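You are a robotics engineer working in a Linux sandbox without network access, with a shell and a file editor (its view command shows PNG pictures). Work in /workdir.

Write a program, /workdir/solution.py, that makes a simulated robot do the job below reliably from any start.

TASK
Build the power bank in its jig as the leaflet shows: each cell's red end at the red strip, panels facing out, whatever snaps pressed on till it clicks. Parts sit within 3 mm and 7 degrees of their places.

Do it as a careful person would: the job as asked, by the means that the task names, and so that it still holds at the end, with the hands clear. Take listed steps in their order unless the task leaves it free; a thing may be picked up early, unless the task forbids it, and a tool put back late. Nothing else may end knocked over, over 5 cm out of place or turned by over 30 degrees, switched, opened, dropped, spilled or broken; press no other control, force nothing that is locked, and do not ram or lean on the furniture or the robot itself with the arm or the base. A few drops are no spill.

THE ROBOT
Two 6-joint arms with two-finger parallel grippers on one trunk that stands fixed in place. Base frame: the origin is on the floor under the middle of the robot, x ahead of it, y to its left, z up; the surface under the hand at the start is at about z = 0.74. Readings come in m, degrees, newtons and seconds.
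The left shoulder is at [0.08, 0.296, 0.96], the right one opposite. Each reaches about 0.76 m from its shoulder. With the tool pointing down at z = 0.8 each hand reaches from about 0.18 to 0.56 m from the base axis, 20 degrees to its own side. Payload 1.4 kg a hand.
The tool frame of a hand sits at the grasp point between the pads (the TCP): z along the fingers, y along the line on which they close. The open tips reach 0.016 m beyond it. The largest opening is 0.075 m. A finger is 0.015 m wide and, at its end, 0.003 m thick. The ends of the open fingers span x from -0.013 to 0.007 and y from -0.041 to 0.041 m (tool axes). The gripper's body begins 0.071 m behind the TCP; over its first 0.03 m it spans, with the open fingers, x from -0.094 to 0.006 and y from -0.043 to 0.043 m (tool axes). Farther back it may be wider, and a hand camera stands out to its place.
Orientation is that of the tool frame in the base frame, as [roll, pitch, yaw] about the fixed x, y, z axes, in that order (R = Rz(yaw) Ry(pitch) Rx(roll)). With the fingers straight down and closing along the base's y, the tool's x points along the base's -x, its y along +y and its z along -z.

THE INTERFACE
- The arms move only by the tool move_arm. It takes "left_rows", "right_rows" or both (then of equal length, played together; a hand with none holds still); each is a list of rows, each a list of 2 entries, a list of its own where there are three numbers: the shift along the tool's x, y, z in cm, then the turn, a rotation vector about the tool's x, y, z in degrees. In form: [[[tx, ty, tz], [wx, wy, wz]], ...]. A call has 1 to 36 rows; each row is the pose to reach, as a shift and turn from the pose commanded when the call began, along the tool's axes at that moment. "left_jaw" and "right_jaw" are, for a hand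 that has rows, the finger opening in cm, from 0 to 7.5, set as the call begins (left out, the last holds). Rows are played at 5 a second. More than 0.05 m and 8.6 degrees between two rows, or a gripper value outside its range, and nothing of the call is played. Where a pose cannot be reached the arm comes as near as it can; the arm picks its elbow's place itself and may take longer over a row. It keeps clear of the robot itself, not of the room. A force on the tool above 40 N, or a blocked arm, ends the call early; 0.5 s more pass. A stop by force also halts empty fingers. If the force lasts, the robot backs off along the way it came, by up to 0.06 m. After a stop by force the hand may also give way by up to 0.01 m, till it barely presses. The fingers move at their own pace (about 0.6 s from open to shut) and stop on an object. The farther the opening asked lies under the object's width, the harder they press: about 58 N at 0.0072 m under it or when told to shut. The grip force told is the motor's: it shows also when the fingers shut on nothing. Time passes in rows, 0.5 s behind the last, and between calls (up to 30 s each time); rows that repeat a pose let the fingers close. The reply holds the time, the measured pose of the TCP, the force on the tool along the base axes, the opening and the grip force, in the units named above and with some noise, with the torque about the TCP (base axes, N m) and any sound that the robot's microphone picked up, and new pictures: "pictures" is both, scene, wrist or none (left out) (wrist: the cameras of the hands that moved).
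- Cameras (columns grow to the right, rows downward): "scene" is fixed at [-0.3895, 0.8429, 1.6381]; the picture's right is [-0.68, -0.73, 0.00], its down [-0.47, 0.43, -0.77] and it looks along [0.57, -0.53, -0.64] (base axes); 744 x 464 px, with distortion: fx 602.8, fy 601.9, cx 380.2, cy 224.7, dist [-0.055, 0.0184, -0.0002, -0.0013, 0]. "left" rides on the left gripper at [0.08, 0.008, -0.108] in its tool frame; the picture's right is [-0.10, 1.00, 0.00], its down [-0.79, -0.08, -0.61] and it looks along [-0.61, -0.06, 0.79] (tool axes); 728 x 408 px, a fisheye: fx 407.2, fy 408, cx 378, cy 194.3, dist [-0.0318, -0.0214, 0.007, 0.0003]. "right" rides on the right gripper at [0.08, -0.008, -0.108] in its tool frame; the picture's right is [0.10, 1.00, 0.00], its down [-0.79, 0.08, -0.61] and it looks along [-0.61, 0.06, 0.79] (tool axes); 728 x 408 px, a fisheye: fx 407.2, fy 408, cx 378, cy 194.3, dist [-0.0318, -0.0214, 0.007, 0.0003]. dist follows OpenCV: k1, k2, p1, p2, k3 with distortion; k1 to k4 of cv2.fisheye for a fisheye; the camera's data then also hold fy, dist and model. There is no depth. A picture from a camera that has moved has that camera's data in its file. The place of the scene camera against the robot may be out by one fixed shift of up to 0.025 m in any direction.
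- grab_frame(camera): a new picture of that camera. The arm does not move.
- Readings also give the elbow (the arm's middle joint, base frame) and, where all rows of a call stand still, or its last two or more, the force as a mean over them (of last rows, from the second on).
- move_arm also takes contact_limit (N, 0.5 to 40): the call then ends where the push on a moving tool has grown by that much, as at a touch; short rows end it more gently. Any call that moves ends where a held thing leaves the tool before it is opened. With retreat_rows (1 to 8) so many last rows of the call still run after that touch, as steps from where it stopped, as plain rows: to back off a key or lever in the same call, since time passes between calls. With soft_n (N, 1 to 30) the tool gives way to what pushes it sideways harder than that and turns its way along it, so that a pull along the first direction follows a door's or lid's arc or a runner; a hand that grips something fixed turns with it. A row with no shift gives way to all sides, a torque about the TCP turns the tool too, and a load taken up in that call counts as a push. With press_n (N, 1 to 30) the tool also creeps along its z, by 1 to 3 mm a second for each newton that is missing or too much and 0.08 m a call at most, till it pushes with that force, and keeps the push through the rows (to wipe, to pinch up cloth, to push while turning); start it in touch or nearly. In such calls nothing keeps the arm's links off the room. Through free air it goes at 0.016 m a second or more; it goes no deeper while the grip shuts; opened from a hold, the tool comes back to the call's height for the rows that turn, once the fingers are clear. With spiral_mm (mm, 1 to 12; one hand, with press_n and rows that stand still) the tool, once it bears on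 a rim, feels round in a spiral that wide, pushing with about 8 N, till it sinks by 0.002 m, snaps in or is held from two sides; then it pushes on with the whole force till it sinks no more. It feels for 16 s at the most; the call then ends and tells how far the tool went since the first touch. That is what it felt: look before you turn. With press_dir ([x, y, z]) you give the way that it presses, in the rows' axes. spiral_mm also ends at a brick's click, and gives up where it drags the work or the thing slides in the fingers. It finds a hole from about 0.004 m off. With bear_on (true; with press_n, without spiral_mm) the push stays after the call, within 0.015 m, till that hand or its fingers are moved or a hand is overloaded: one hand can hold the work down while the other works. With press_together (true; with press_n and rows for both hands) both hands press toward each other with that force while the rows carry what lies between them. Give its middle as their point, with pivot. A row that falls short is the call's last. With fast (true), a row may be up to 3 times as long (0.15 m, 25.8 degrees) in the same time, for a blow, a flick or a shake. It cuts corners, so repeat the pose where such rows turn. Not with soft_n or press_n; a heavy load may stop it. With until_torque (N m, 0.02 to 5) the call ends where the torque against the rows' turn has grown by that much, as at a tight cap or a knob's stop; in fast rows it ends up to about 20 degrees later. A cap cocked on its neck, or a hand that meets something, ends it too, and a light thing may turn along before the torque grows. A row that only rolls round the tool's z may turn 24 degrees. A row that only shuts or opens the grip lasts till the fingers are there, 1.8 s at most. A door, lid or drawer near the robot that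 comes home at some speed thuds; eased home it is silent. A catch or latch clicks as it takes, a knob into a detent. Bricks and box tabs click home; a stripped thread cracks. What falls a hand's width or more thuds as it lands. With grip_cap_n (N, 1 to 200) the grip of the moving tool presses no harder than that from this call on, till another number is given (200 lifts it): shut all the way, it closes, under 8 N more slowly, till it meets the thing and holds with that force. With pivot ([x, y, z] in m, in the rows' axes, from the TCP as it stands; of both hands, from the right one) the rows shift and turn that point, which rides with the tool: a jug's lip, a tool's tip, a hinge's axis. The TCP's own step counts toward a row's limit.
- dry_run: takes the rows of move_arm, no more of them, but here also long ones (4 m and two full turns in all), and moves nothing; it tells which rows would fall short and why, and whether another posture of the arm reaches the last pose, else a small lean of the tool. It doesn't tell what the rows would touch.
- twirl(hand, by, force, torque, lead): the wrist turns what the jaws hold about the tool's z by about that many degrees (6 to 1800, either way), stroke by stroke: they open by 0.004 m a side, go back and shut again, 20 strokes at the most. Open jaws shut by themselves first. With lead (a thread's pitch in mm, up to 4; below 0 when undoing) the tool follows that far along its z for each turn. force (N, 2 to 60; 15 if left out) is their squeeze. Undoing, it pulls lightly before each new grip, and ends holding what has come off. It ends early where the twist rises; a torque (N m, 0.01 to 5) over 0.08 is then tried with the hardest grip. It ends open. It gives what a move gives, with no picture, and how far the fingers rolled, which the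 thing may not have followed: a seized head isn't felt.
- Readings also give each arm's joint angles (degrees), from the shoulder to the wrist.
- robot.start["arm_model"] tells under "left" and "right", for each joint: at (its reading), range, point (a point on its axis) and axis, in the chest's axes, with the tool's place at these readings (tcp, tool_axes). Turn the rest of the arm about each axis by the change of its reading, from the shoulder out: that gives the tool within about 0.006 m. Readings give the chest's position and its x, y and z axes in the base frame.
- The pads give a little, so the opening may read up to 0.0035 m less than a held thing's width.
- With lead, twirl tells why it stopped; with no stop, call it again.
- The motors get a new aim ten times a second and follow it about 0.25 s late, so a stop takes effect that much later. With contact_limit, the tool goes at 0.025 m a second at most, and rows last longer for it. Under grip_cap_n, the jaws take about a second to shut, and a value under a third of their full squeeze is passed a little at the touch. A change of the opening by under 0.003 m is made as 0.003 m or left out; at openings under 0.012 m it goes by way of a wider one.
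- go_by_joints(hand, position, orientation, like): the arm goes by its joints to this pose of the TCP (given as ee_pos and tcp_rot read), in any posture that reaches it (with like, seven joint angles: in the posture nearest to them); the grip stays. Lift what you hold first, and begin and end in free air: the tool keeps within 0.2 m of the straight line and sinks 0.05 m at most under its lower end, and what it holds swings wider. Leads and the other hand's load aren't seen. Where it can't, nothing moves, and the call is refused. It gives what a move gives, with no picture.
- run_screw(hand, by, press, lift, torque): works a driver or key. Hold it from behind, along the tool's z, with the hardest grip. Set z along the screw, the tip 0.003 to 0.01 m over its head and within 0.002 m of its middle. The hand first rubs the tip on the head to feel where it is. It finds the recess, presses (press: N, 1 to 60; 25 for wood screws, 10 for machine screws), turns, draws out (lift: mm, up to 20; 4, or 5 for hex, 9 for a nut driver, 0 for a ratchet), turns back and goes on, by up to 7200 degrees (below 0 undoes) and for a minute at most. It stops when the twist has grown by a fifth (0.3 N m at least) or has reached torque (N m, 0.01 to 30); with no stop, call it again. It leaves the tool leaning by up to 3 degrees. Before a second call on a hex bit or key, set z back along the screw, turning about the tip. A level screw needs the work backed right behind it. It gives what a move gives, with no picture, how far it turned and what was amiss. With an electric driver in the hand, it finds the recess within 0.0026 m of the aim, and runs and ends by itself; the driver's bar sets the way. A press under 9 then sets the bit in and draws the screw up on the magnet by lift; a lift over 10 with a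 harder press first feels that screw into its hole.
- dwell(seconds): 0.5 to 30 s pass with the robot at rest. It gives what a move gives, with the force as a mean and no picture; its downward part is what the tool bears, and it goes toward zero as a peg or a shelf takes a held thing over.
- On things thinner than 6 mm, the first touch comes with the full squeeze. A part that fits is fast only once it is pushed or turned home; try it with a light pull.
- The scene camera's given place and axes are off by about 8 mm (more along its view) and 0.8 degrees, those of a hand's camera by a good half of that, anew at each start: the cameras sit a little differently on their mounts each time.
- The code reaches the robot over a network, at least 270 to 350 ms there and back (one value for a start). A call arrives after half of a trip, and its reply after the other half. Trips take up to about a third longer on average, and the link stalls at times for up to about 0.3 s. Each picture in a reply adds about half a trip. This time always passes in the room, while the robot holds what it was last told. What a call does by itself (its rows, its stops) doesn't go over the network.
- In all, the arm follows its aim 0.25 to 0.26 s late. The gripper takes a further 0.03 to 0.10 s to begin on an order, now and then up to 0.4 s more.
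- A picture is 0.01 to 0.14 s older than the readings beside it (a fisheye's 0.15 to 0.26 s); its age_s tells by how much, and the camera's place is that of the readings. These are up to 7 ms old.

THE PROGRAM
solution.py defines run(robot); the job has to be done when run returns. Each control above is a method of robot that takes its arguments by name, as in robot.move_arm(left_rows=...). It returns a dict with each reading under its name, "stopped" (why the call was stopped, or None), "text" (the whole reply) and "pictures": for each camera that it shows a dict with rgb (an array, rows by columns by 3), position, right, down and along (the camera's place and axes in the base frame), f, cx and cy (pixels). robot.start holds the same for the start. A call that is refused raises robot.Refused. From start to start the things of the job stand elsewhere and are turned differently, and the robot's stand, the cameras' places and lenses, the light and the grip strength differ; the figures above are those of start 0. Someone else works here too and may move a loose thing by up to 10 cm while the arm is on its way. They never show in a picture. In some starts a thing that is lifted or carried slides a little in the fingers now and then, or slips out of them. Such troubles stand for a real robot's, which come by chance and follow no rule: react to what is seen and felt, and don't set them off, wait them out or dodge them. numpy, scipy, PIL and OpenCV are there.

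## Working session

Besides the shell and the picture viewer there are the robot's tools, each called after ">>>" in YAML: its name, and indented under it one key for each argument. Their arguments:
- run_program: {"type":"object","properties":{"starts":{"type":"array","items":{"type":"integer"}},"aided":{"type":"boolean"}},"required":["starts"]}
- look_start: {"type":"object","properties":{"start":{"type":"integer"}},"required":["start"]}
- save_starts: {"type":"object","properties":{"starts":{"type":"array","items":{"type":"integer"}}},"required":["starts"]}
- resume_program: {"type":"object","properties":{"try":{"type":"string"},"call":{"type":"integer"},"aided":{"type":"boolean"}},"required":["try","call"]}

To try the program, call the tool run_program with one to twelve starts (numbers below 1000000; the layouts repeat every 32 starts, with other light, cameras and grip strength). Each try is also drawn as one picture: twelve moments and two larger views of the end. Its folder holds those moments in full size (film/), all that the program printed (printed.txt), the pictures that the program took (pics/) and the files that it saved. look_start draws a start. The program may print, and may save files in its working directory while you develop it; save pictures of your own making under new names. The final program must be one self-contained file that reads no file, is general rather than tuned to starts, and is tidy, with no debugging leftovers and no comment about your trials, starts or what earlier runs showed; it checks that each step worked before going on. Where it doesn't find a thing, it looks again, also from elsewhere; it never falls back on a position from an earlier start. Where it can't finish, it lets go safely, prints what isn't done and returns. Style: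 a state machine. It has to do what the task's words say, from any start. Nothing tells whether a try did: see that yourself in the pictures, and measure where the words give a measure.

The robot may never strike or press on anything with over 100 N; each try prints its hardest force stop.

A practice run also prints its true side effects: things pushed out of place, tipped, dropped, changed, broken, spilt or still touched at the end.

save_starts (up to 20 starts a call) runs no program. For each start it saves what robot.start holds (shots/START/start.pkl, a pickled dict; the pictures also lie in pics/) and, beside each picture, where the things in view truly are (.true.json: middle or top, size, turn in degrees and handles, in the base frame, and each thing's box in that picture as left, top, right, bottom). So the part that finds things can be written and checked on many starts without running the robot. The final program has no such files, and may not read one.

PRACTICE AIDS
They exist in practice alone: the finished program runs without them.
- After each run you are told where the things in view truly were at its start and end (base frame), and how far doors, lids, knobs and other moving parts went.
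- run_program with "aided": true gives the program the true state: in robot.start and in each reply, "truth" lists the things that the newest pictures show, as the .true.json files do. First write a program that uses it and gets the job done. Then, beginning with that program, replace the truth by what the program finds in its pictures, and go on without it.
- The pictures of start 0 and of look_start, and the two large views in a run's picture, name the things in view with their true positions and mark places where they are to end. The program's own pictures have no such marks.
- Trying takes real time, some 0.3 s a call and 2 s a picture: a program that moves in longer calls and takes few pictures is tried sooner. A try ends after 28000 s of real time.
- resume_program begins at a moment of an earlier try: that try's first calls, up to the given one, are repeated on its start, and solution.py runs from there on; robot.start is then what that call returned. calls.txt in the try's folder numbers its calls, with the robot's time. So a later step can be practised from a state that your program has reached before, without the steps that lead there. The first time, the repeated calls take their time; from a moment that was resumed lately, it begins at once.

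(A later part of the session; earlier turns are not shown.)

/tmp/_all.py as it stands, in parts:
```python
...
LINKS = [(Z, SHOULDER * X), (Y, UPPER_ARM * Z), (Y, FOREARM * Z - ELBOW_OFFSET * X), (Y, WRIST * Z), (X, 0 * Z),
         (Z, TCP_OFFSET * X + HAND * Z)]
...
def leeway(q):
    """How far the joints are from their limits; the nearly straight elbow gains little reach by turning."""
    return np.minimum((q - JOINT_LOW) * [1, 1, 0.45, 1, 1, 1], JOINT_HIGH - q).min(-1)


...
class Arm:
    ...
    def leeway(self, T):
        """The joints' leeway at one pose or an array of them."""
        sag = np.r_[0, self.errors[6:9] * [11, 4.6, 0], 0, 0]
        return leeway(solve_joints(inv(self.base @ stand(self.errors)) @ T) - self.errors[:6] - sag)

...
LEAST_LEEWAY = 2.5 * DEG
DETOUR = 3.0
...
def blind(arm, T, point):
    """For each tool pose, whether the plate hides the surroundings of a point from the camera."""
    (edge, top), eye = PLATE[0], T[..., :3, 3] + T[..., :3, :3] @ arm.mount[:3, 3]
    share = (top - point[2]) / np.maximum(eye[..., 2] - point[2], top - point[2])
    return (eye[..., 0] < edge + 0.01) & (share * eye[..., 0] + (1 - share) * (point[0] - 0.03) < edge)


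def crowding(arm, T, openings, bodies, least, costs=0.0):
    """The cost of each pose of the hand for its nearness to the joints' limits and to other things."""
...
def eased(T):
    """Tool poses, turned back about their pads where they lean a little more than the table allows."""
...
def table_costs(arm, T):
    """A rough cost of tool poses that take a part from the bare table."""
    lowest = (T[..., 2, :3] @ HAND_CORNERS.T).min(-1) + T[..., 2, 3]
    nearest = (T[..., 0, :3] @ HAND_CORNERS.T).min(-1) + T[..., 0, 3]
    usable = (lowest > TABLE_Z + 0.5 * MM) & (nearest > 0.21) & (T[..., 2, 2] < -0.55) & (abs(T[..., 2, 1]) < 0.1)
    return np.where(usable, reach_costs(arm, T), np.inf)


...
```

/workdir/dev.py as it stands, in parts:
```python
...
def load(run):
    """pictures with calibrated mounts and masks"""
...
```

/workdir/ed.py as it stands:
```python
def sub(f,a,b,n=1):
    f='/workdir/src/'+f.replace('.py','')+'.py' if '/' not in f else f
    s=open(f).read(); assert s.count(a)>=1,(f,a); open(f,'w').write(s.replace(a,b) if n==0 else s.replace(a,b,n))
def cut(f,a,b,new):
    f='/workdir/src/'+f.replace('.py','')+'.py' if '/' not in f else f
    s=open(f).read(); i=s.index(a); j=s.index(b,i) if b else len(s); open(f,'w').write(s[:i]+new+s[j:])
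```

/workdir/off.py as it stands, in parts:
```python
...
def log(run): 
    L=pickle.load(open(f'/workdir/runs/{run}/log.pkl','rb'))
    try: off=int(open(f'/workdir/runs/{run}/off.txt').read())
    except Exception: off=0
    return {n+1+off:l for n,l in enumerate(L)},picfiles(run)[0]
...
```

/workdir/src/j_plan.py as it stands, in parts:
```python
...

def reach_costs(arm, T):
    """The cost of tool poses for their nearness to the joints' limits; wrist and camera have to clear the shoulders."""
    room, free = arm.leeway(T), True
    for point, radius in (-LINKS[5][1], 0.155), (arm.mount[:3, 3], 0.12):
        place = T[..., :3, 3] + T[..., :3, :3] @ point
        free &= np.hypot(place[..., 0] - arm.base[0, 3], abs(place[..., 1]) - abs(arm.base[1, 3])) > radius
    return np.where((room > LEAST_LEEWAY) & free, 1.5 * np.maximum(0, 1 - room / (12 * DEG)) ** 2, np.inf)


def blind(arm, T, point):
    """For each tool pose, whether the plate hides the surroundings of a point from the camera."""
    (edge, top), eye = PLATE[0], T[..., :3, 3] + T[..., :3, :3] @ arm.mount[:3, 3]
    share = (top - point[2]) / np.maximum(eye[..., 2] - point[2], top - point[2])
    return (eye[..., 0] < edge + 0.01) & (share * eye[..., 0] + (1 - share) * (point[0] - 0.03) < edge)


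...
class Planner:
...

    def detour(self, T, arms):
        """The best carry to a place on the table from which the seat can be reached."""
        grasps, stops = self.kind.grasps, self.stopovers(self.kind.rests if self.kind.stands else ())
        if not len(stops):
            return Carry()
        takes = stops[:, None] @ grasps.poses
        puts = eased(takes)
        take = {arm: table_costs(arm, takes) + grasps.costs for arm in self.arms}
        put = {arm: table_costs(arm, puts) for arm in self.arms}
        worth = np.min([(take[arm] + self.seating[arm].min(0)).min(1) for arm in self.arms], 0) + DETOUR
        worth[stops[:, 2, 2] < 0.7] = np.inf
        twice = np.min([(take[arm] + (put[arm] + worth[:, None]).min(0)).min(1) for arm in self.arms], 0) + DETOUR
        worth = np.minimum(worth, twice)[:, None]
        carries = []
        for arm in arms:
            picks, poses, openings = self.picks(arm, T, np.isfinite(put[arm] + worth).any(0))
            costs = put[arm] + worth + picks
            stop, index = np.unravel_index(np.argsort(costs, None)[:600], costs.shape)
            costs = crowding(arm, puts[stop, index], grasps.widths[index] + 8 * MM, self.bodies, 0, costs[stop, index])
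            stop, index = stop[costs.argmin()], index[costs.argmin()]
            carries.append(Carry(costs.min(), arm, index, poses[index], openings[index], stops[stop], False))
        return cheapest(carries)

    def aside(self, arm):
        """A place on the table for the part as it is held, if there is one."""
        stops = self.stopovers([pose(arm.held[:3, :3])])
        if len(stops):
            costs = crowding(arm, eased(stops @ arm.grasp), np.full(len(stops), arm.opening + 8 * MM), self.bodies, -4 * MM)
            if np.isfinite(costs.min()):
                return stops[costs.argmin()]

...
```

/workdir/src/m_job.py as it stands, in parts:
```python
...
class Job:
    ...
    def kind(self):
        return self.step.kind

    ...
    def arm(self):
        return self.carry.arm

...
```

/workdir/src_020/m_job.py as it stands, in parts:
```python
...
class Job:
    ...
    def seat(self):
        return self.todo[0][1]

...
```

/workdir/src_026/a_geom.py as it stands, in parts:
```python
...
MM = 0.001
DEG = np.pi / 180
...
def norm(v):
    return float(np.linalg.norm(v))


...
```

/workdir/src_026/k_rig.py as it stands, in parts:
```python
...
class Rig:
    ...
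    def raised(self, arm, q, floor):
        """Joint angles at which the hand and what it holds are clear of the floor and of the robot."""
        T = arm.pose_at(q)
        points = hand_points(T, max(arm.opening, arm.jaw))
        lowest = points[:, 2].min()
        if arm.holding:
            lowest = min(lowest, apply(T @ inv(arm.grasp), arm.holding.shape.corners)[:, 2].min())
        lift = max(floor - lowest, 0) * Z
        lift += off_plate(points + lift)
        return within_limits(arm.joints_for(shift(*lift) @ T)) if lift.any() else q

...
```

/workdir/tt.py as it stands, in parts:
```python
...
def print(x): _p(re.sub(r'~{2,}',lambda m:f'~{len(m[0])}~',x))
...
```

```bash
cd /workdir && cat > t1.py <<'E'
from off import *
import re
for run in sorted(glob.glob('runs/02[0-9]_start*')):
    try: L=pickle.load(open(run+'/log.pkl','rb'))
    except Exception: continue
    for n,(name,k,r) in enumerate(L):
        for key in r:
            if 'out of reach' in key:
                h=key.split()[0]
                print(run[5:],n+1,h,len(k.get(h+'_rows',[])),r[h+'_ee_pos'],r[h+'_tcp_rot'],r[h+'_joint angles'],'| before',L[n-1][2][h+'_ee_pos'],str(r[key])[:110])
E
python3 t1.py | cut -c1-330 | tail -30; sed -n '/^\[4[0-9]\]/,/^\[8[0-9]\]/p' runs/028_start6/trace.txt | grep -v "fit\|settle" | cut -c1-200 | head -30; cat src/f_arm.py | sed -n 1,75p
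```

```text
020_start14 215 left 7 [0.1641, 0.2097, 0.8756] [-179.0, -11.6, 174.5] [27.7, -5.4, 0.0, 137.6, 58.1, 84.7, 21.8] | before [0.177, 0.2121, 0.8729] row 2 (row 2: the arm would meet the robot's body; short by 0.008 m and 2.0 degrees)
020_start14 218 left 5 [0.1642, 0.2097, 0.8754] [-179.0, -11.6, 174.6] [27.7, -5.3, 0.0, 137.6, 58.1, 84.7, 21.9] | before [0.1643, 0.2097, 0.8754] row 2 (row 2: the arm would meet the robot's body; short by 0.019 m and 3.0 degrees)
020_start17 396 right 17 [0.2337, -0.2496, 0.8598] [-179.1, 7.8, -178.0] [15.5, -11.3, 0.0, 142.2, 41.7, 92.7, 13.3] | before [0.4692, -0.0271, 0.8167] row 14 (row 14: the arm would meet the robot's body; short by 0.005 m and 1.0 degrees)
020_start17 399 right 5 [0.2339, -0.2499, 0.8598] [-179.3, 8.0, -178.2] [15.3, -11.5, 0.0, 142.3, 41.6, 92.6, 13.3] | before [0.2335, -0.2497, 0.8599] row 2 (row 2: the arm would meet the robot's body; short by 0.01 m and 1.0 degrees)
020_start17 404 right 5 [0.2337, -0.2496, 0.8598] [-179.2, 7.9, -178.1] [15.4, -11.5, 0.0, 142.3, 41.6, 92.6, 13.3] | before [0.2337, -0.2496, 0.8598] row 2 (row 2: the arm would meet the robot's body; short by 0.012 m and 1.0 degrees)
021_start21 944 right 17 [0.1989, -0.0491, 0.8756] [-177.8, -7.4, -133.4] [59.4, 23.9, 0.0, 101.5, 62.2, 90.5, 12.7] | before [0.218, -0.0346, 0.8697] row 9 (row 9: the arm would meet the robot's body; short by 0.004 m and 10.0 degrees)
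021_start4 180 left 1 [0.3722, 0.3235, 0.7663] [-175.2, 23.2, 98.2] [-8.8, 30.6, 0.0, 117.9, 36.9, 66.9, -92.7] | before [0.3784, 0.3234, 0.7639] row 1 (row 1: the arm can't take that pose from this posture; short by 0.0 m and 4.0 degrees)
025_start9 43 left 15 [0.628, 0.0637, 0.818] [-163.1, -4.7, -90.0] [19.0, 76.1, 0.0, 23.2, 63.3, 91.1, 109.6] | before [0.6347, 0.0615, 0.8277] row 1 (row 1: the arm can't take that pose from this posture; short by 0.031 m and 7.0 degrees)
028_start6 66 right 34 [0.2258, -0.2596, 0.8709] [175.4, 3.8, -164.8] [10.2, -10.6, 0.0, 139.4, 47.9, 85.0, -5.0] | before [0.2809, -0.2779, 0.874] row 21 (row 21: the arm would meet the robot's body; short by 0.004 m and 5.0 degrees)
028_start6 69 right 11 [0.2257, -0.2597, 0.8709] [175.3, 3.8, -164.8] [10.1, -10.6, 0.0, 139.4, 47.9, 85.0, -5.1] | before [0.2257, -0.2597, 0.8709] row 2 (row 2: the arm would meet the robot's body; short by 0.006 m and 7.0 degrees)
028_start6 72 right 9 [0.2257, -0.2597, 0.8709] [175.3, 3.8, -164.8] [10.1, -10.6, 0.0, 139.4, 47.9, 85.0, -5.1] | before [0.2257, -0.2597, 0.8709] row 2 (row 2: the arm would meet the robot's body; short by 0.009 m and 6.0 degrees)
028_start6 75 right 12 [0.2257, -0.2597, 0.8709] [175.3, 3.8, -164.8] [10.1, -10.6, 0.0, 139.4, 47.9, 85.0, -5.1] | before [0.2257, -0.2597, 0.8709] row 2 (row 2: the arm would meet the robot's body; short by 0.009 m and 3.0 degrees)
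[43]   grip 29.1 -> 29.1 F 0.0
[44] PLAN lid right c4.5 DETOUR r2 p0 at 0 0 22 open 28.5 t=121 4s
[48]   reexamine 0.73 0.52 d 2.9 4.4 -3.1 -1.5 0.4 0.5 
[48]   reexamine 0.74 0.52 d 3.0 4.4 -3.1 -1.5 0.4 0.5 
[48] inspect lid right c4.5 DETOUR r0 p0 at 0 0 22 open 28.5 true 285 -258 762 y-33 t0 (est 284.7 -257.8 761.5) 3s
[55]   grip 0.0 -> 13.5 F 54.2
[57]    gauge d 1.3 0.0 0.8 0.1 -0.6 -0.2 true 286 -259 805 y-34 t0 (est 285.4 -258.7 804.7)
[61]   grip 25.5 -> 25.5 F 0.0
[62] PLAN lid right c1.9 final r0 p28 at 15 0 24 open 28.5 t=166 0s
[66]    !! right hand out of reach, approached as far as the arm can: row 21 (row 21: the arm would meet the robot's body; short by 0.004 m and 5.0 degrees)
[66] ** HALTED a pose is out of reach
[66] ** inspect -> search setbacks 2.5 
[69]    !! right hand out of reach, approached as far as the arm can: row 2 (row 2: the arm would meet the robot's body; short by 0.006 m and 7.0 degrees)
[69] ** HALTED a pose is out of reach
[72]    !! right hand out of reach, approached as far as the arm can: row 2 (row 2: the arm would meet the robot's body; short by 0.009 m and 6.0 degrees)
[72] ** HALTED a pose is out of reach
[75]    !! right hand out of reach, approached as far as the arm can: row 2 (row 2: the arm would meet the robot's body; short by 0.009 m and 3.0 degrees)
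[75] ** HALTED a pose is out of reach
[79] ** search -> plan setbacks 2.5 
[79] PLAN lid left c1.6 final r5 p28 at -15 0 24 open 28.5 t=198 0s
[87]   reexamine 0.70 0.73 d -0.2 1.5 -1.3 0.6 -0.1 0.2 


# An arm's errors: six joint offsets, three links' sag per newton metre, and its base's tilt and shift.
USUAL_ERRORS = np.r_[np.array([0, 0, -1.1, -0.2, 0, 0, 0.06, 0.3, 0.5, 0, -1]) * DEG, np.zeros(3)]
ERROR_SPREAD = np.r_[np.array([0.6, 0.6, 1, 1.8, 1.8, 2.5, 0.03, 0.08, 0.15, 0.3, 0.5]) * DEG, np.full(3, 3 * MM)]
ERRORS = len(USUAL_ERRORS)


def flex(q, errors):
    """By how much the links truly lie off the motors' angles."""
    return errors[:6] + np.r_[0, errors[6:9], 0, 0] * gravity_torques(q)


def stand(errors):
    return pose(rot(np.r_[errors[9:11], 0]), errors[11:])


def error_prior():
    """Mean and covariance of an arm's errors: they turn the hand by degrees, but largely cancel at the fingertips."""
    q = solve_joints(pose(DOWN, (0.36, 0, -0.16)))

    def tip(errors):
        return (stand(errors) @ chain(q + flex(q, errors))[0])[:3, 3]

    mixing = np.eye(ERRORS)
    mixing[11:, :11] = np.transpose([tip(USUAL_ERRORS) - tip(USUAL_ERRORS + 1e-5 * step) for step in mixing[:11]]) / 1e-5
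    return USUAL_ERRORS + np.r_[np.zeros(11), chain(q)[0][:3, 3] - tip(USUAL_ERRORS)], (mixing * ERROR_SPREAD ** 2) @ mixing.T


class Arm:
    """One arm: its readings, the joint angles last commanded, and what has been learnt of its errors."""

    def __init__(self, hand, start):
        self.hand, self.side = hand, SIDE[hand]
        self.base = shift(*np.array(start["chest position"]).round(3) + [0.06, 0.3 * self.side, 0])
        self.errors = error_prior()[0]
        self.mount, self.wood = nominal_mount(hand), None
        self.holding, self.grasp, self.adrift = None, None, False
        self.read(start)
        self.aim, self.bias, self.jaw = self.q, np.zeros(3), self.opening

    def read(self, reply):
        R = Rotation.from_euler("xyz", reply[self.hand + "_tcp_rot"], degrees=True).as_matrix()
        self.q = solve_joints(inv(self.base) @ pose(R, reply[self.hand + "_ee_pos"]))
        self.opening = reply[self.hand + "_width"]

    def pose_at(self, q, errors=None):
        errors = self.errors if errors is None else errors
        return self.base @ stand(errors) @ chain(q + flex(q, errors))[0]

    def joints_for(self, T):
        q = solve_joints(inv(self.base @ stand(self.errors)) @ T)
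        return q - flex(q - flex(q, self.errors), self.errors)

    def leeway(self, T):
        """The joints' leeway at one pose or an array of them."""
        sag = np.r_[0, self.errors[6:9] * [11, 4.6, 0], 0, 0]
        return leeway(solve_joints(inv(self.base @ stand(self.errors)) @ T) - self.errors[:6] - sag)

    @property
    def pose(self):
        return self.pose_at(self.q)

    @property
    def held(self):
        """The pose of the part in the hand."""
        return self.pose @ inv(self.grasp)

    @property
    def empty(self):
        """Whether the fingers have shut on nothing."""
        return self.opening < 1.2 * MM

    def torques(self, q, force, point):
        """The joints' torques with which a point of the hand pushes with that force."""
```

View /workdir/runs/028_start6/film.png

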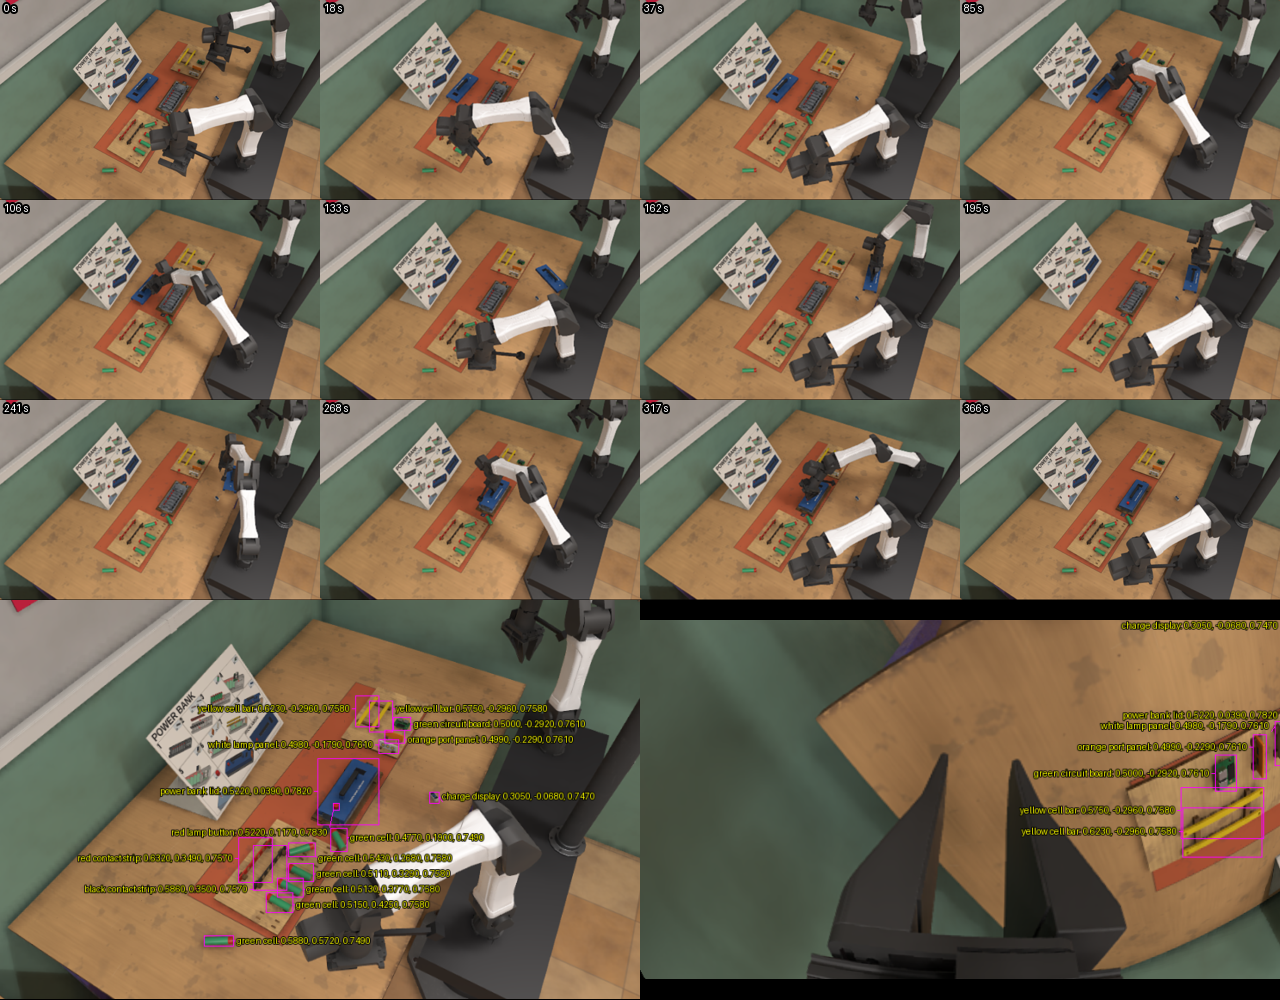

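```bash
cd /workdir && cat > /tmp/e4.py <<'E'
from ed import *
cut('j_plan','def reach_costs(arm, T):','def blind(','''def off_shoulder(arm, T):
    """The shift that takes wrist and camera clear of the nearer shoulder, for one pose or an array of them."""
    shifts = 0
    for point, radius in (-LINKS[5][1], 0.155), (arm.mount[:3, 3], 0.12):
        place = T[..., :3, 3] + T[..., :3, :3] @ point + shifts
        out = (place - arm.base[0, 3] * X - abs(arm.base[1, 3]) * np.sign(place) * Y) * [1, 1, 0]
        shifts = shifts + out * (radius / norm(out, axis=-1, keepdims=True) - 1).clip(0)
    return shifts


def reach_costs(arm, T):
    """The cost of tool poses for their nearness to the joints' limits."""
    room = arm.leeway(T)
    usable = (room > LEAST_LEEWAY) & ~off_shoulder(arm, T).any(-1)
    return np.where(usable, 1.5 * np.maximum(0, 1 - room / (12 * DEG)) ** 2, np.inf)


''')
sub('k_rig','''        lift = max(floor - lowest, 0) * Z
''','''        lift = max(floor - lowest, 0) * Z + off_shoulder(arm, T)
''')
sub('j_plan','''    def detour(self, T, arms):''','''    def onward(self, stops):
        """For each arm, the cost of each grasp at each stopover; and the least cost from each stopover to the seat."""
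        grasps = self.kind.grasps
        take = {arm: table_costs(arm, stops[:, None] @ grasps.poses) + grasps.costs for arm in self.arms}
        worth = np.min([(take[arm] + self.seating[arm].min(0)).min(1) for arm in self.arms], 0) + DETOUR
        return take, np.where(stops[:, 2, 2] < 0.7, np.inf, worth)

    def detour(self, T, arms):''')
sub('j_plan','''        takes = stops[:, None] @ grasps.poses
        puts = eased(takes)
        take = {arm: table_costs(arm, takes) + grasps.costs for arm in self.arms}
        put = {arm: table_costs(arm, puts) for arm in self.arms}
        worth = np.min([(take[arm] + self.seating[arm].min(0)).min(1) for arm in self.arms], 0) + DETOUR
        worth[stops[:, 2, 2] < 0.7] = np.inf
''','''        puts, (take, worth) = eased(stops[:, None] @ grasps.poses), self.onward(stops)
        put = {arm: table_costs(arm, puts) for arm in self.arms}
''')
sub('j_plan','''            costs = crowding(arm, eased(stops @ arm.grasp), np.full(len(stops), arm.opening + 8 * MM), self.bodies, -4 * MM)
''','''            openings, worth = np.full(len(stops), arm.opening + 8 * MM), self.onward(stops)[1]
            costs = crowding(arm, eased(stops @ arm.grasp), openings, self.bodies, -4 * MM, worth.clip(0, 3 * DETOUR))
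''')
E
python3 /tmp/e4.py; grep -n "^def norm\|^norm\|import norm" src/*.py; sed -n 1,40p src/a_geom.py
```

```text
src/a_geom.py:85:def norm(v):
from contextlib import suppress
from dataclasses import dataclass
from itertools import product

import cv2
import numpy as np
from scipy.linalg import block_diag
from scipy.spatial import ConvexHull
from scipy.spatial.transform import Rotation

MM = 0.001
DEG = np.pi / 180
TABLE_Z = 0.74
X, Y, Z = np.eye(3)


# ---------------------------------------------------------------- rigid motions

def rot(vector):
    return cv2.Rodrigues(np.asarray(vector, float))[0]


def rotvec(R):
    return Rotation.from_matrix(R).as_rotvec()


def pose(R=None, p=(0, 0, 0)):
    T = np.eye(4)
    if R is not None:
        T[:3, :3] = R
    T[:3, 3] = p
    return T


def shift(x=0.0, y=0.0, z=0.0):
    return pose(None, (x, y, z))


def turn(axis, angle):
    return pose(rot(np.asarray(axis) * angle))
```

```bash
cd /workdir && sed -n 83,98p src/a_geom.py; python3 - <<'E'
from ed import *
sub('j_plan','radius / norm(out, axis=-1, keepdims=True) - 1','radius / np.linalg.norm(out, axis=-1, keepdims=True) - 1')
E
python3 build.py && python3 tplan.py 6 21 2 && cat > ex/full.py <<'E'
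MOST_SETBACKS=6
E
python3 build.py extra=ex/full.py; rm -rf src_029; cp -r src src_029
```

```text
def norm(v):
    return float(np.linalg.norm(v))


def angle_between(a, b):
    return float(np.arccos(np.clip(unit(a) @ unit(b), -1, 1)))


def heading(T):
    return float(np.arctan2(T[1, 0], T[0, 0]))


def wrap(angle):
    return (angle + np.pi) % (2 * np.pi) - np.pi
6 (0.52, 0.04) red l2r15 bla l1r5 cel l1,l1,l1,l4D,l5Dr5,l5D cir r1 dis r1 lam l4r20 por r1 bar r2r5,r5r15 lid l11r50 but r3r10 15s
21 (0.52, 0.04) red l2r15 bla l1r10 cel l1,l4r10,l4D,l4D,l4D,l6Dr5 cir r1 dis r2r5 lam l2r10 por r1 bar r2,r4r5 lid l11r50 but l1 17s
2 (0.47, 0.04) red l1r5 bla l0 cel l1,l1r5,l2,l4D,l4D,l4D cir r0 dis r1 lam l4r20 por r0 bar r1,r2r10 lid l2r20 but r12Dr20 17s
```

>>> run_program:
  starts: [4,8,9,11,14,15,16,18,19,25,30,31]
  aided: true

```text
start 4: the program ran to its end; ended at 1163 s after 552 calls; force stops 0; side effects: none; picture: runs/029_start4/film.png
truly, at the start (base frame, m): black contact strip middle [0.485, 0.351, 0.757], turned -88.0 degrees; red contact strip middle [0.53, 0.352, 0.757], turned -88.0 degrees; white lamp panel middle [0.415, -0.142, 0.76], turned -93.0 degrees; orange port panel middle [0.412, -0.192, 0.76], turned -93.0 degrees; green circuit board middle [0.409, -0.257, 0.761], turned -93.0 degrees; green cell middle [0.304, 0.435, 0.749], turned -67.0 degrees; green cell middle [0.417, 0.435, 0.757], turned 126.0 degrees; green cell middle [0.398, 0.379, 0.76], turned -101.0 degrees; green cell middle [0.383, 0.323, 0.758], turned 90.0 degrees; green cell middle [0.413, 0.276, 0.758], turned -88.0 degrees; green cell middle [0.428, 0.204, 0.756], turned -167.0 degrees; charge display middle [0.227, -0.312,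 0.747], turned -138.0 degrees; yellow cell bar middle [0.484, -0.265, 0.758], turned -93.0 degrees; yellow cell bar middle [0.532, -0.267, 0.758], turned -93.0 degrees; power bank lid middle [0.58, 0.015, 0.762], turned -113.0 degrees; red lamp button middle [0.477, -0.435, 0.745], turned -154.0 degrees
truly, at the end (base frame, m): white lamp panel middle [0.421, 0.143, 0.761], turned -90.0 degrees; orange port panel middle [0.423, -0.064, 0.761], turned -89.0 degrees; power bank lid middle [0.422, 0.039, 0.782], turned -89.0 degrees; red lamp button middle [0.421, 0.117, 0.783], turned -102.0 degrees; cell board middle [0.465, 0.348, 0.747], turned -88.0 degrees; kit board middle [0.463, -0.266, 0.748], turned -92.0 degrees
The power bank is built.

start 8: the program ran to its end; ended at 1182 s after 558 calls; force stops 0; side effects: none; picture: runs/029_start8/film.png
truly, at the start (base frame, m): black contact strip middle [0.558, 0.403, 0.757], turned -101.0 degrees; red contact strip middle [0.603, 0.394, 0.757], turned -101.0 degrees; white lamp panel middle [0.492, -0.066, 0.76], turned -89.0 degrees; orange port panel middle [0.493, -0.116, 0.76], turned -89.0 degrees; green circuit board middle [0.494, -0.181, 0.761], turned -89.0 degrees; green cell middle [0.56, 0.575, 0.753], turned 14.0 degrees; green cell middle [0.334, 0.42, 0.749], turned 42.0 degrees; green cell middle [0.466, 0.454, 0.76], turned -128.0 degrees; green cell middle [0.481, 0.394, 0.758], turned -101.0 degrees; green cell middle [0.222, 0.274, 0.749], turned 53.0 degrees; green cell middle [0.35, 0.298, 0.749], turned -67.0 degrees; charge display middle [0.436, -0.428, 0.747], turned -42.0 degrees; yellow cell bar middle [0.569, -0.185, 0.758], turned -89.0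 degrees; yellow cell bar middle [0.617, -0.184, 0.758], turned -89.0 degrees; power bank lid middle [0.593, 0.112, 0.762], turned -96.0 degrees; red lamp button middle [0.39, -0.114, 0.745], turned 158.0 degrees
truly, at the end (base frame, m): white lamp panel middle [0.421, 0.194, 0.761], turned -90.0 degrees; orange port panel middle [0.422, -0.012, 0.762], turned -90.0 degrees; power bank lid middle [0.422, 0.091, 0.782], turned -90.0 degrees; red lamp button middle [0.421, 0.169, 0.783], turned 9.0 degrees; cell board middle [0.538, 0.407, 0.747], turned -101.0 degrees
The power bank is built.

start 9: the program ran to its end; ended at 1624 s after 702 calls; force stops 0; side effects: none; picture: runs/029_start9/film.png
truly, at the start (base frame, m): black contact strip middle [0.668, 0.361, 0.757], turned -93.0 degrees; red contact strip middle [0.714, 0.359, 0.757], turned -93.0 degrees; white lamp panel middle [0.464, -0.121, 0.76], turned -96.0 degrees; orange port panel middle [0.46, -0.171, 0.76], turned -96.0 degrees; green circuit board middle [0.453, -0.235, 0.761], turned -96.0 degrees; green cell middle [0.393, 0.461, 0.749], turned -160.0 degrees; green cell middle [0.618, 0.425, 0.76], turned -29.0 degrees; green cell middle [0.294, 0.346, 0.749], turned -171.0 degrees; green cell middle [0.593, 0.341, 0.758], turned -93.0 degrees; green cell middle [0.522, 0.303, 0.753], turned 73.0 degrees; green cell middle [0.4, 0.222, 0.749], turned -96.0 degrees; charge display middle [0.396, -0.428, 0.747], turned 147.0 degrees; yellow cell bar middle [0.527, -0.248, 0.758], turned -96.0 degrees; yellow cell bar middle [0.575, -0.252, 0.758], turned -96.0 degrees; power bank lid middle [0.678, 0.078, 0.762], turned 105.0 degrees; red lamp button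 middle [0.658, -0.164, 0.745], turned 139.0 degrees
truly, at the end (base frame, m): black contact strip middle [0.487, 0.059, 0.758], turned -90.0 degrees; red contact strip middle [0.556, 0.058, 0.758], turned 90.0 degrees; white lamp panel middle [0.522, 0.143, 0.761], turned -90.0 degrees; orange port panel middle [0.521, -0.063, 0.761], turned -90.0 degrees; green circuit board middle [0.52, -0.039, 0.758], turned -90.0 degrees; green cell middle [0.522, 0.091, 0.758], turned -90.0 degrees; green cell middle [0.521, 0.025, 0.758], turned -90.0 degrees; green cell middle [0.522, 0.114, 0.758], turned -90.0 degrees; green cell middle [0.522, 0.047, 0.758], turned -90.0 degrees; green cell middle [0.521, 0.003, 0.758], turned -90.0 degrees; green cell middle [0.521, 0.069, 0.758], turned -90.0 degrees; charge display middle [0.52, -0.03, 0.764], turned -91.0 degrees; yellow cell bar middle [0.506, 0.058, 0.77], turned -90.0 degrees; yellow cell bar middle [0.519, 0.061, 0.77], turned -91.0 degrees; power bank lid middle [0.678, 0.078, 0.762], turned 105.0 degrees; red lamp button middle [0.658, -0.164, 0.745], turned 139.0 degrees
Not done: bar, lid, button, 1 placed but not snapped

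start 11: the program ran to its end; ended at 1213 s after 557 calls; force stops 0; side effects: none; picture: runs/029_start11/film.png
truly, at the start (base frame, m): black contact strip middle [0.596, 0.415, 0.757], turned -71.0 degrees; red contact strip middle [0.64, 0.43, 0.757], turned -71.0 degrees; white lamp panel middle [0.459, -0.1, 0.76], turned -90.0 degrees; orange port panel middle [0.459, -0.15, 0.76], turned -90.0 degrees; green circuit board middle [0.459, -0.215, 0.761], turned -90.0 degrees; green cell middle [0.525, 0.545, 0.756], turned 33.0 degrees; green cell middle [0.503, 0.46, 0.758], turned -71.0 degrees; green cell middle [0.296, 0.38, 0.749], turned 29.0 degrees; green cell middle [0.534, 0.369, 0.758], turned -71.0 degrees; green cell middle [0.549, 0.324, 0.758], turned -71.0 degrees; green cell middle [0.352, 0.19, 0.749], turned 13.0 degrees; charge display middle [0.339, -0.144, 0.747], turned 72.0 degrees; yellow cell bar middle [0.534, -0.22, 0.758], turned -90.0 degrees; yellow cell bar middle [0.582, -0.22, 0.758], turned -90.0 degrees; power bank lid middle [0.641, 0.078, 0.762], turned -103.0 degrees; red lamp button middle [0.713, -0.293, 0.745], turned 173.0 degrees
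truly, at the end (base frame, m): black contact strip middle [0.437, 0.108, 0.758], turned 90.0 degrees; red contact strip middle [0.507, 0.109, 0.758], turned 90.0 degrees; white lamp panel middle [0.471, 0.194, 0.761], turned -90.0 degrees; orange port panel middle [0.342, 0.0, 0.752], turned -70.0 degrees; green circuit board middle [0.472, 0.011, 0.758], turned -89.0 degrees; green cell middle [0.472, 0.098, 0.758], turned -90.0 degrees; green cell middle [0.472, 0.142, 0.758], turned -90.0 degrees; green cell middle [0.471, 0.164, 0.758], turned -89.0 degrees; green cell middle [0.472, 0.075, 0.758], turned -90.0 degrees; green cell middle [0.472, 0.12, 0.758], turned -90.0 degrees; green cell middle [0.472, 0.053, 0.758], turned 91.0 degrees; charge display middle [0.472, 0.02, 0.764], turned 91.0 degrees; yellow cell bar middle [0.534, -0.221, 0.758], turned -90.0 degrees; yellow cell bar middle [0.582, -0.22, 0.758], turned -90.0 degrees; power bank lid middle [0.641, 0.078, 0.762], turned -103.0 degrees; red lamp button middle [0.713, -0.293, 0.745], turned 173.0 degrees
Not done: port panel, bar, bar, lid, button

start 14: the program ran to its end; ended at 1172 s after 530 calls; force stops 0; side effects: none; picture: runs/029_start14/film.png
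truly, at the start (base frame, m): black contact strip middle [0.531, 0.4, 0.757], turned -73.0 degrees; red contact strip middle [0.574, 0.414, 0.757], turned -73.0 degrees; white lamp panel middle [0.374, -0.196, 0.76], turned -85.0 degrees; orange port panel middle [0.379, -0.246, 0.76], turned -85.0 degrees; green circuit board middle [0.385, -0.31, 0.761], turned -85.0 degrees; green cell middle [0.47, 0.593, 0.749], turned -124.0 degrees; green cell middle [0.438, 0.447, 0.758], turned -73.0 degrees; green cell middle [0.412, 0.386, 0.757], turned 127.0 degrees; green cell middle [0.198, 0.209, 0.749], turned -148.0 degrees; green cell middle [0.482, 0.309, 0.758], turned -73.0 degrees; green cell middle [0.263, 0.118, 0.749], turned -80.0 degrees; charge display middle [0.58, -0.071, 0.747], turned -70.0 degrees; yellow cell bar middle [0.46, -0.308, 0.758], turned -85.0 degrees; yellow cell bar middle [0.508, -0.304, 0.758], turned -85.0 degrees; power bank lid middle [0.6, 0.092, 0.762], turned -109.0 degrees; red lamp button middle [0.331, -0.032, 0.745], turned -91.0 degrees
truly, at the end (base frame, m): white lamp panel middle [0.423, 0.142, 0.761], turned -90.0 degrees; orange port panel middle [0.423, -0.064, 0.761], turned -90.0 degrees; power bank lid middle [0.423, 0.039, 0.782], turned -90.0 degrees; red lamp button middle [0.423, 0.117, 0.785], turned 162.0 degrees; kit board middle [0.438, -0.311, 0.748], turned -85.0 degrees; cell board middle [0.512, 0.394, 0.747], turned -73.0 degrees
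The power bank is built.

start 15: the program ran to its end; ended at 1035 s after 538 calls; force stops 0; side effects: none; picture: runs/029_start15/film.png
truly, at the start (base frame, m): black contact strip middle [0.594, 0.387, 0.757], turned -95.0 degrees; red contact strip middle [0.64, 0.383, 0.757], turned -95.0 degrees; white lamp panel middle [0.471, -0.195, 0.76], turned -88.0 degrees; orange port panel middle [0.473, -0.245, 0.76], turned -88.0 degrees; green circuit board middle [0.475, -0.31, 0.761], turned -88.0 degrees; green cell middle [0.538, 0.551, 0.754], turned 13.0 degrees; green cell middle [0.454, 0.595, 0.749], turned 109.0 degrees; green cell middle [0.523, 0.418, 0.758], turned -95.0 degrees; green cell middle [0.289, 0.295, 0.749], turned -24.0 degrees; green cell middle [0.455, 0.315, 0.754], turned 65.0 degrees; green cell middle [0.44, 0.279, 0.753], turned -79.0 degrees; charge display middle [0.653, -0.073, 0.747], turned 32.0 degrees; yellow cell bar middle [0.55, -0.312, 0.758], turned -88.0 degrees; yellow cell bar middle [0.598, -0.311, 0.758], turned -88.0 degrees; power bank lid middle [0.635, 0.082, 0.762], turned -93.0 degrees; red lamp button middle [0.368, -0.008, 0.745], turned 106.0 degrees
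truly, at the end (base frame, m): white lamp panel middle [0.473, 0.142, 0.761], turned -90.0 degrees; orange port panel middle [0.473, -0.065, 0.761], turned -90.0 degrees; power bank lid middle [0.473, 0.039, 0.782], turned -89.0 degrees; red lamp button middle [0.472, 0.117, 0.783], turned -33.0 degrees; cell board middle [0.575, 0.389, 0.747], turned -95.0 degrees; kit board middle [0.525, -0.309, 0.748], turned -88.0 degrees
The power bank is built.

start 16: the program ran to its end; ended at 1079 s after 527 calls; force stops 0; side effects: none; picture: runs/029_start16/film.png
truly, at the start (base frame, m): black contact strip middle [0.534, 0.298, 0.757], turned -88.0 degrees; red contact strip middle [0.58, 0.299, 0.757], turned -88.0 degrees; white lamp panel middle [0.394, -0.198, 0.76], turned -78.0 degrees; orange port panel middle [0.405, -0.247, 0.76], turned -78.0 degrees; green circuit board middle [0.418, -0.31, 0.761], turned -78.0 degrees; green cell middle [0.226, 0.366, 0.749], turned 65.0 degrees; green cell middle [0.458, 0.368, 0.758], turned -88.0 degrees; green cell middle [0.519, 0.302, 0.757], turned -6.0 degrees; green cell middle [0.402, 0.271, 0.754], turned -90.0 degrees; green cell middle [0.486, 0.198, 0.757], turned -107.0 degrees; green cell middle [0.314, 0.162, 0.749], turned -92.0 degrees; charge display middle [0.422, -0.473, 0.747], turned -49.0 degrees; yellow cell bar middle [0.493, -0.3, 0.758], turned -78.0 degrees; yellow cell bar middle [0.54, -0.289, 0.758], turned -78.0 degrees; power bank lid middle [0.578, -0.01, 0.762], turned -82.0 degrees; red lamp button middle [0.228, -0.404, 0.745], turned 31.0 degrees
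truly, at the end (base frame, m): orange port panel middle [0.423, -0.114, 0.761], turned -89.0 degrees; power bank lid middle [0.422, -0.011, 0.782], turned -89.0 degrees; kit board middle [0.472, -0.304, 0.748], turned -78.0 degrees; cell board middle [0.514, 0.297, 0.747], turned -88.0 degrees
The power bank is built.

start 18: the program ran to its end; ended at 1237 s after 572 calls; force stops 0; side effects: none; picture: runs/029_start18/film.png
truly, at the start (base frame, m): black contact strip middle [0.495, 0.296, 0.757], turned -89.0 degrees; red contact strip middle [0.541, 0.297, 0.757], turned -89.0 degrees; white lamp panel middle [0.409, -0.201, 0.76], turned -93.0 degrees; orange port panel middle [0.406, -0.251, 0.76], turned -93.0 degrees; green circuit board middle [0.403, -0.316, 0.761], turned -93.0 degrees; green cell middle [0.34, 0.537, 0.749], turned -152.0 degrees; green cell middle [0.205, 0.276, 0.749], turned -83.0 degrees; green cell middle [0.384, 0.293, 0.757], turned -90.0 degrees; green cell middle [0.39, 0.269, 0.758], turned 91.0 degrees; green cell middle [0.215, 0.134, 0.749], turned -133.0 degrees; green cell middle [0.383, 0.17, 0.757], turned 100.0 degrees; charge display middle [0.593, -0.309, 0.747], turned 149.0 degrees; yellow cell bar middle [0.477, -0.325, 0.758], turned -93.0 degrees; yellow cell bar middle [0.525, -0.327, 0.758], turned -93.0 degrees; power bank lid middle [0.538, 0.01, 0.762], turned -90.0 degrees; red lamp button middle [0.323, -0.359, 0.745], turned -1.0 degrees
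truly, at the end (base frame, m): black contact strip middle [0.387, 0.008, 0.758], turned -90.0 degrees; red contact strip middle [0.457, 0.008, 0.758], turned -90.0 degrees; white lamp panel middle [0.422, 0.093, 0.761], turned -90.0 degrees; orange port panel middle [0.423, -0.113, 0.761], turned -90.0 degrees; green circuit board middle [0.423, -0.089, 0.758], turned -89.0 degrees; green cell middle [0.421, 0.063, 0.758], turned -90.0 degrees; green cell middle [0.422, -0.026, 0.758], turned -90.0 degrees; green cell middle [0.422, -0.003, 0.758], turned -90.0 degrees; green cell middle [0.422, -0.048, 0.758], turned -89.0 degrees; green cell middle [0.421, 0.041, 0.758], turned -90.0 degrees; green cell middle [0.422, 0.019, 0.758], turned -90.0 degrees; charge display middle [0.422, -0.08, 0.764], turned -89.0 degrees; yellow cell bar middle [0.406, 0.008, 0.77], turned 91.0 degrees; yellow cell bar middle [0.438, 0.008, 0.77], turned 90.0 degrees; power bank lid middle [0.422, -0.01, 0.782], turned -90.0 degrees; kit board middle [0.456, -0.324, 0.748], turned -93.0 degrees
The power bank is built.

start 19: the program ran to its end; ended at 1137 s after 547 calls; force stops 0; side effects: none; picture: runs/029_start19/film.png
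truly, at the start (base frame, m): black contact strip middle [0.566, 0.273, 0.757], turned -97.0 degrees; red contact strip middle [0.612, 0.267, 0.757], turned -97.0 degrees; white lamp panel middle [0.445, -0.207, 0.76], turned -79.0 degrees; orange port panel middle [0.454, -0.256, 0.76], turned -79.0 degrees; green circuit board middle [0.466, -0.32, 0.761], turned -79.0 degrees; green cell middle [0.22, 0.401, 0.749], turned 73.0 degrees; green cell middle [0.502, 0.354, 0.758], turned -97.0 degrees; green cell middle [0.481, 0.306, 0.76], turned 60.0 degrees; green cell middle [0.49, 0.259, 0.758], turned -97.0 degrees; green cell middle [0.484, 0.211, 0.758], turned -97.0 degrees; green cell middle [0.289, 0.15, 0.749], turned 162.0 degrees; charge display middle [0.323, -0.332, 0.747], turned -84.0 degrees; yellow cell bar middle [0.541, -0.311, 0.758], turned -79.0 degrees; yellow cell bar middle [0.588, -0.302, 0.758], turned -79.0 degrees; power bank lid middle [0.595, -0.008, 0.762], turned -110.0 degrees; red lamp button middle [0.275, -0.118, 0.745], turned -80.0 degrees
truly, at the end (base frame, m): white lamp panel middle [0.421, 0.094, 0.761], turned -90.0 degrees; orange port panel middle [0.422, -0.114, 0.761], turned -90.0 degrees; power bank lid middle [0.422, -0.01, 0.782], turned -90.0 degrees; red lamp button middle [0.421, 0.068, 0.783], turned -59.0 degrees; kit board middle [0.52, -0.315, 0.748], turned -79.0 degrees
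The power bank is built.

start 25: the program ran to its end; ended at 1132 s after 514 calls; force stops 0; side effects: none; picture: runs/029_start25/film.png
truly, at the start (base frame, m): black contact strip middle [0.483, 0.3, 0.757], turned -90.0 degrees; red contact strip middle [0.529, 0.3, 0.757], turned -90.0 degrees; white lamp panel middle [0.374, -0.18, 0.76], turned -85.0 degrees; orange port panel middle [0.379, -0.23, 0.76], turned -85.0 degrees; green circuit board middle [0.385, -0.294, 0.761], turned -85.0 degrees; green cell middle [0.32, 0.502, 0.749], turned -118.0 degrees; green cell middle [0.389, 0.419, 0.76], turned -63.0 degrees; green cell middle [0.23, 0.249, 0.749], turned -123.0 degrees; green cell middle [0.3, 0.311, 0.749], turned 72.0 degrees; green cell middle [0.409, 0.228, 0.758], turned -90.0 degrees; green cell middle [0.405, 0.145, 0.754], turned -138.0 degrees; charge display middle [0.582, -0.24, 0.747], turned 155.0 degrees; yellow cell bar middle [0.46, -0.292, 0.758], turned -85.0 degrees; yellow cell bar middle [0.508, -0.288, 0.758], turned -85.0 degrees; power bank lid middle [0.587, -0.011, 0.762], turned -66.0 degrees; red lamp button middle [0.274, -0.459, 0.745], turned 166.0 degrees
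truly, at the end (base frame, m): black contact strip middle [0.387, 0.008, 0.758], turned 90.0 degrees; red contact strip middle [0.456, 0.009, 0.758], turned 90.0 degrees; white lamp panel middle [0.421, 0.095, 0.761], turned -90.0 degrees; orange port panel middle [0.422, -0.112, 0.761], turned -90.0 degrees; green circuit board middle [0.422, -0.089, 0.758], turned -90.0 degrees; green cell middle [0.421, 0.064, 0.758], turned -90.0 degrees; green cell middle [0.421, 0.02, 0.758], turned -90.0 degrees; green cell middle [0.422, -0.047, 0.758], turned -90.0 degrees; green cell middle [0.422, -0.025, 0.758], turned -90.0 degrees; green cell middle [0.421, 0.042, 0.758], turned -89.0 degrees; green cell middle [0.421, -0.002, 0.758], turned -90.0 degrees; charge display middle [0.422, -0.08, 0.764], turned -91.0 degrees; yellow cell bar middle [0.405, 0.009, 0.77], turned 91.0 degrees; yellow cell bar middle [0.437, 0.009, 0.77], turned 90.0 degrees; power bank lid middle [0.422, -0.009, 0.782], turned -89.0 degrees; red lamp button middle [0.421, 0.069, 0.783], turned -90.0 degrees
The power bank is built.

start 30: the program ran to its end; ended at 1107 s after 539 calls; force stops 0; side effects: none; picture: runs/029_start30/film.png
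truly, at the start (base frame, m): black contact strip middle [0.5, 0.42, 0.757], turned -89.0 degrees; red contact strip middle [0.546, 0.42, 0.757], turned -89.0 degrees; white lamp panel middle [0.349, -0.12, 0.76], turned -105.0 degrees; orange port panel middle [0.336, -0.169, 0.76], turned -105.0 degrees; green circuit board middle [0.319, -0.231, 0.761], turned -105.0 degrees; green cell middle [0.495, 0.626, 0.749], turned 68.0 degrees; green cell middle [0.426, 0.491, 0.758], turned -89.0 degrees; green cell middle [0.334, 0.476, 0.749], turned 34.0 degrees; green cell middle [0.24, 0.259, 0.749], turned 7.0 degrees; green cell middle [0.427, 0.347, 0.758], turned -89.0 degrees; green cell middle [0.461, 0.23, 0.749], turned 65.0 degrees; charge display middle [0.463, -0.339, 0.747], turned 163.0 degrees; yellow cell bar middle [0.391, -0.256, 0.758], turned -105.0 degrees; yellow cell bar middle [0.437, -0.268, 0.758], turned -105.0 degrees; power bank lid middle [0.603, 0.076, 0.762], turned 85.0 degrees; red lamp button middle [0.526, -0.27, 0.745], turned -62.0 degrees
truly, at the end (base frame, m): white lamp panel middle [0.423, 0.193, 0.761], turned -90.0 degrees; orange port panel middle [0.423, -0.013, 0.761], turned -90.0 degrees; power bank lid middle [0.423, 0.09, 0.782], turned -90.0 degrees; red lamp button middle [0.423, 0.168, 0.783], turned -83.0 degrees; cell board middle [0.48, 0.42, 0.747], turned -89.0 degrees; kit board middle [0.37, -0.25, 0.748], turned -105.0 degrees
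The power bank is built.

start 31: the program ran to its end; ended at 1458 s after 650 calls; force stops 0; side effects: none; picture: runs/029_start31/film.png
truly, at the start (base frame, m): black contact strip middle [0.594, 0.335, 0.757], turned -93.0 degrees; red contact strip middle [0.64, 0.333, 0.757], turned -93.0 degrees; white lamp panel middle [0.473, -0.139, 0.76], turned -102.0 degrees; orange port panel middle [0.463, -0.188, 0.76], turned -102.0 degrees; green circuit board middle [0.45, -0.252, 0.761], turned -102.0 degrees; green cell middle [0.613, 0.579, 0.749], turned 82.0 degrees; green cell middle [0.37, 0.466, 0.749], turned 144.0 degrees; green cell middle [0.514, 0.385, 0.757], turned 87.0 degrees; green cell middle [0.507, 0.341, 0.757], turned 110.0 degrees; green cell middle [0.533, 0.276, 0.761], turned 76.0 degrees; green cell middle [0.325, 0.24, 0.749], turned -144.0 degrees; charge display middle [0.664, -0.203, 0.747], turned 51.0 degrees; yellow cell bar middle [0.522, -0.272, 0.758], turned -102.0 degrees; yellow cell bar middle [0.569, -0.282, 0.758], turned -102.0 degrees; power bank lid middle [0.653, 0.035, 0.762], turned -87.0 degrees; red lamp button middle [0.46, -0.211, 0.753], turned 171.0 degrees
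truly, at the end (base frame, m): orange port panel middle [0.522, -0.063, 0.761], turned -90.0 degrees; power bank lid middle [0.521, 0.041, 0.782], turned -90.0 degrees; red lamp button middle [0.522, 0.119, 0.783], turned -131.0 degrees; kit board middle [0.499, -0.269, 0.748], turned -102.0 degrees
The power bank is built.
```

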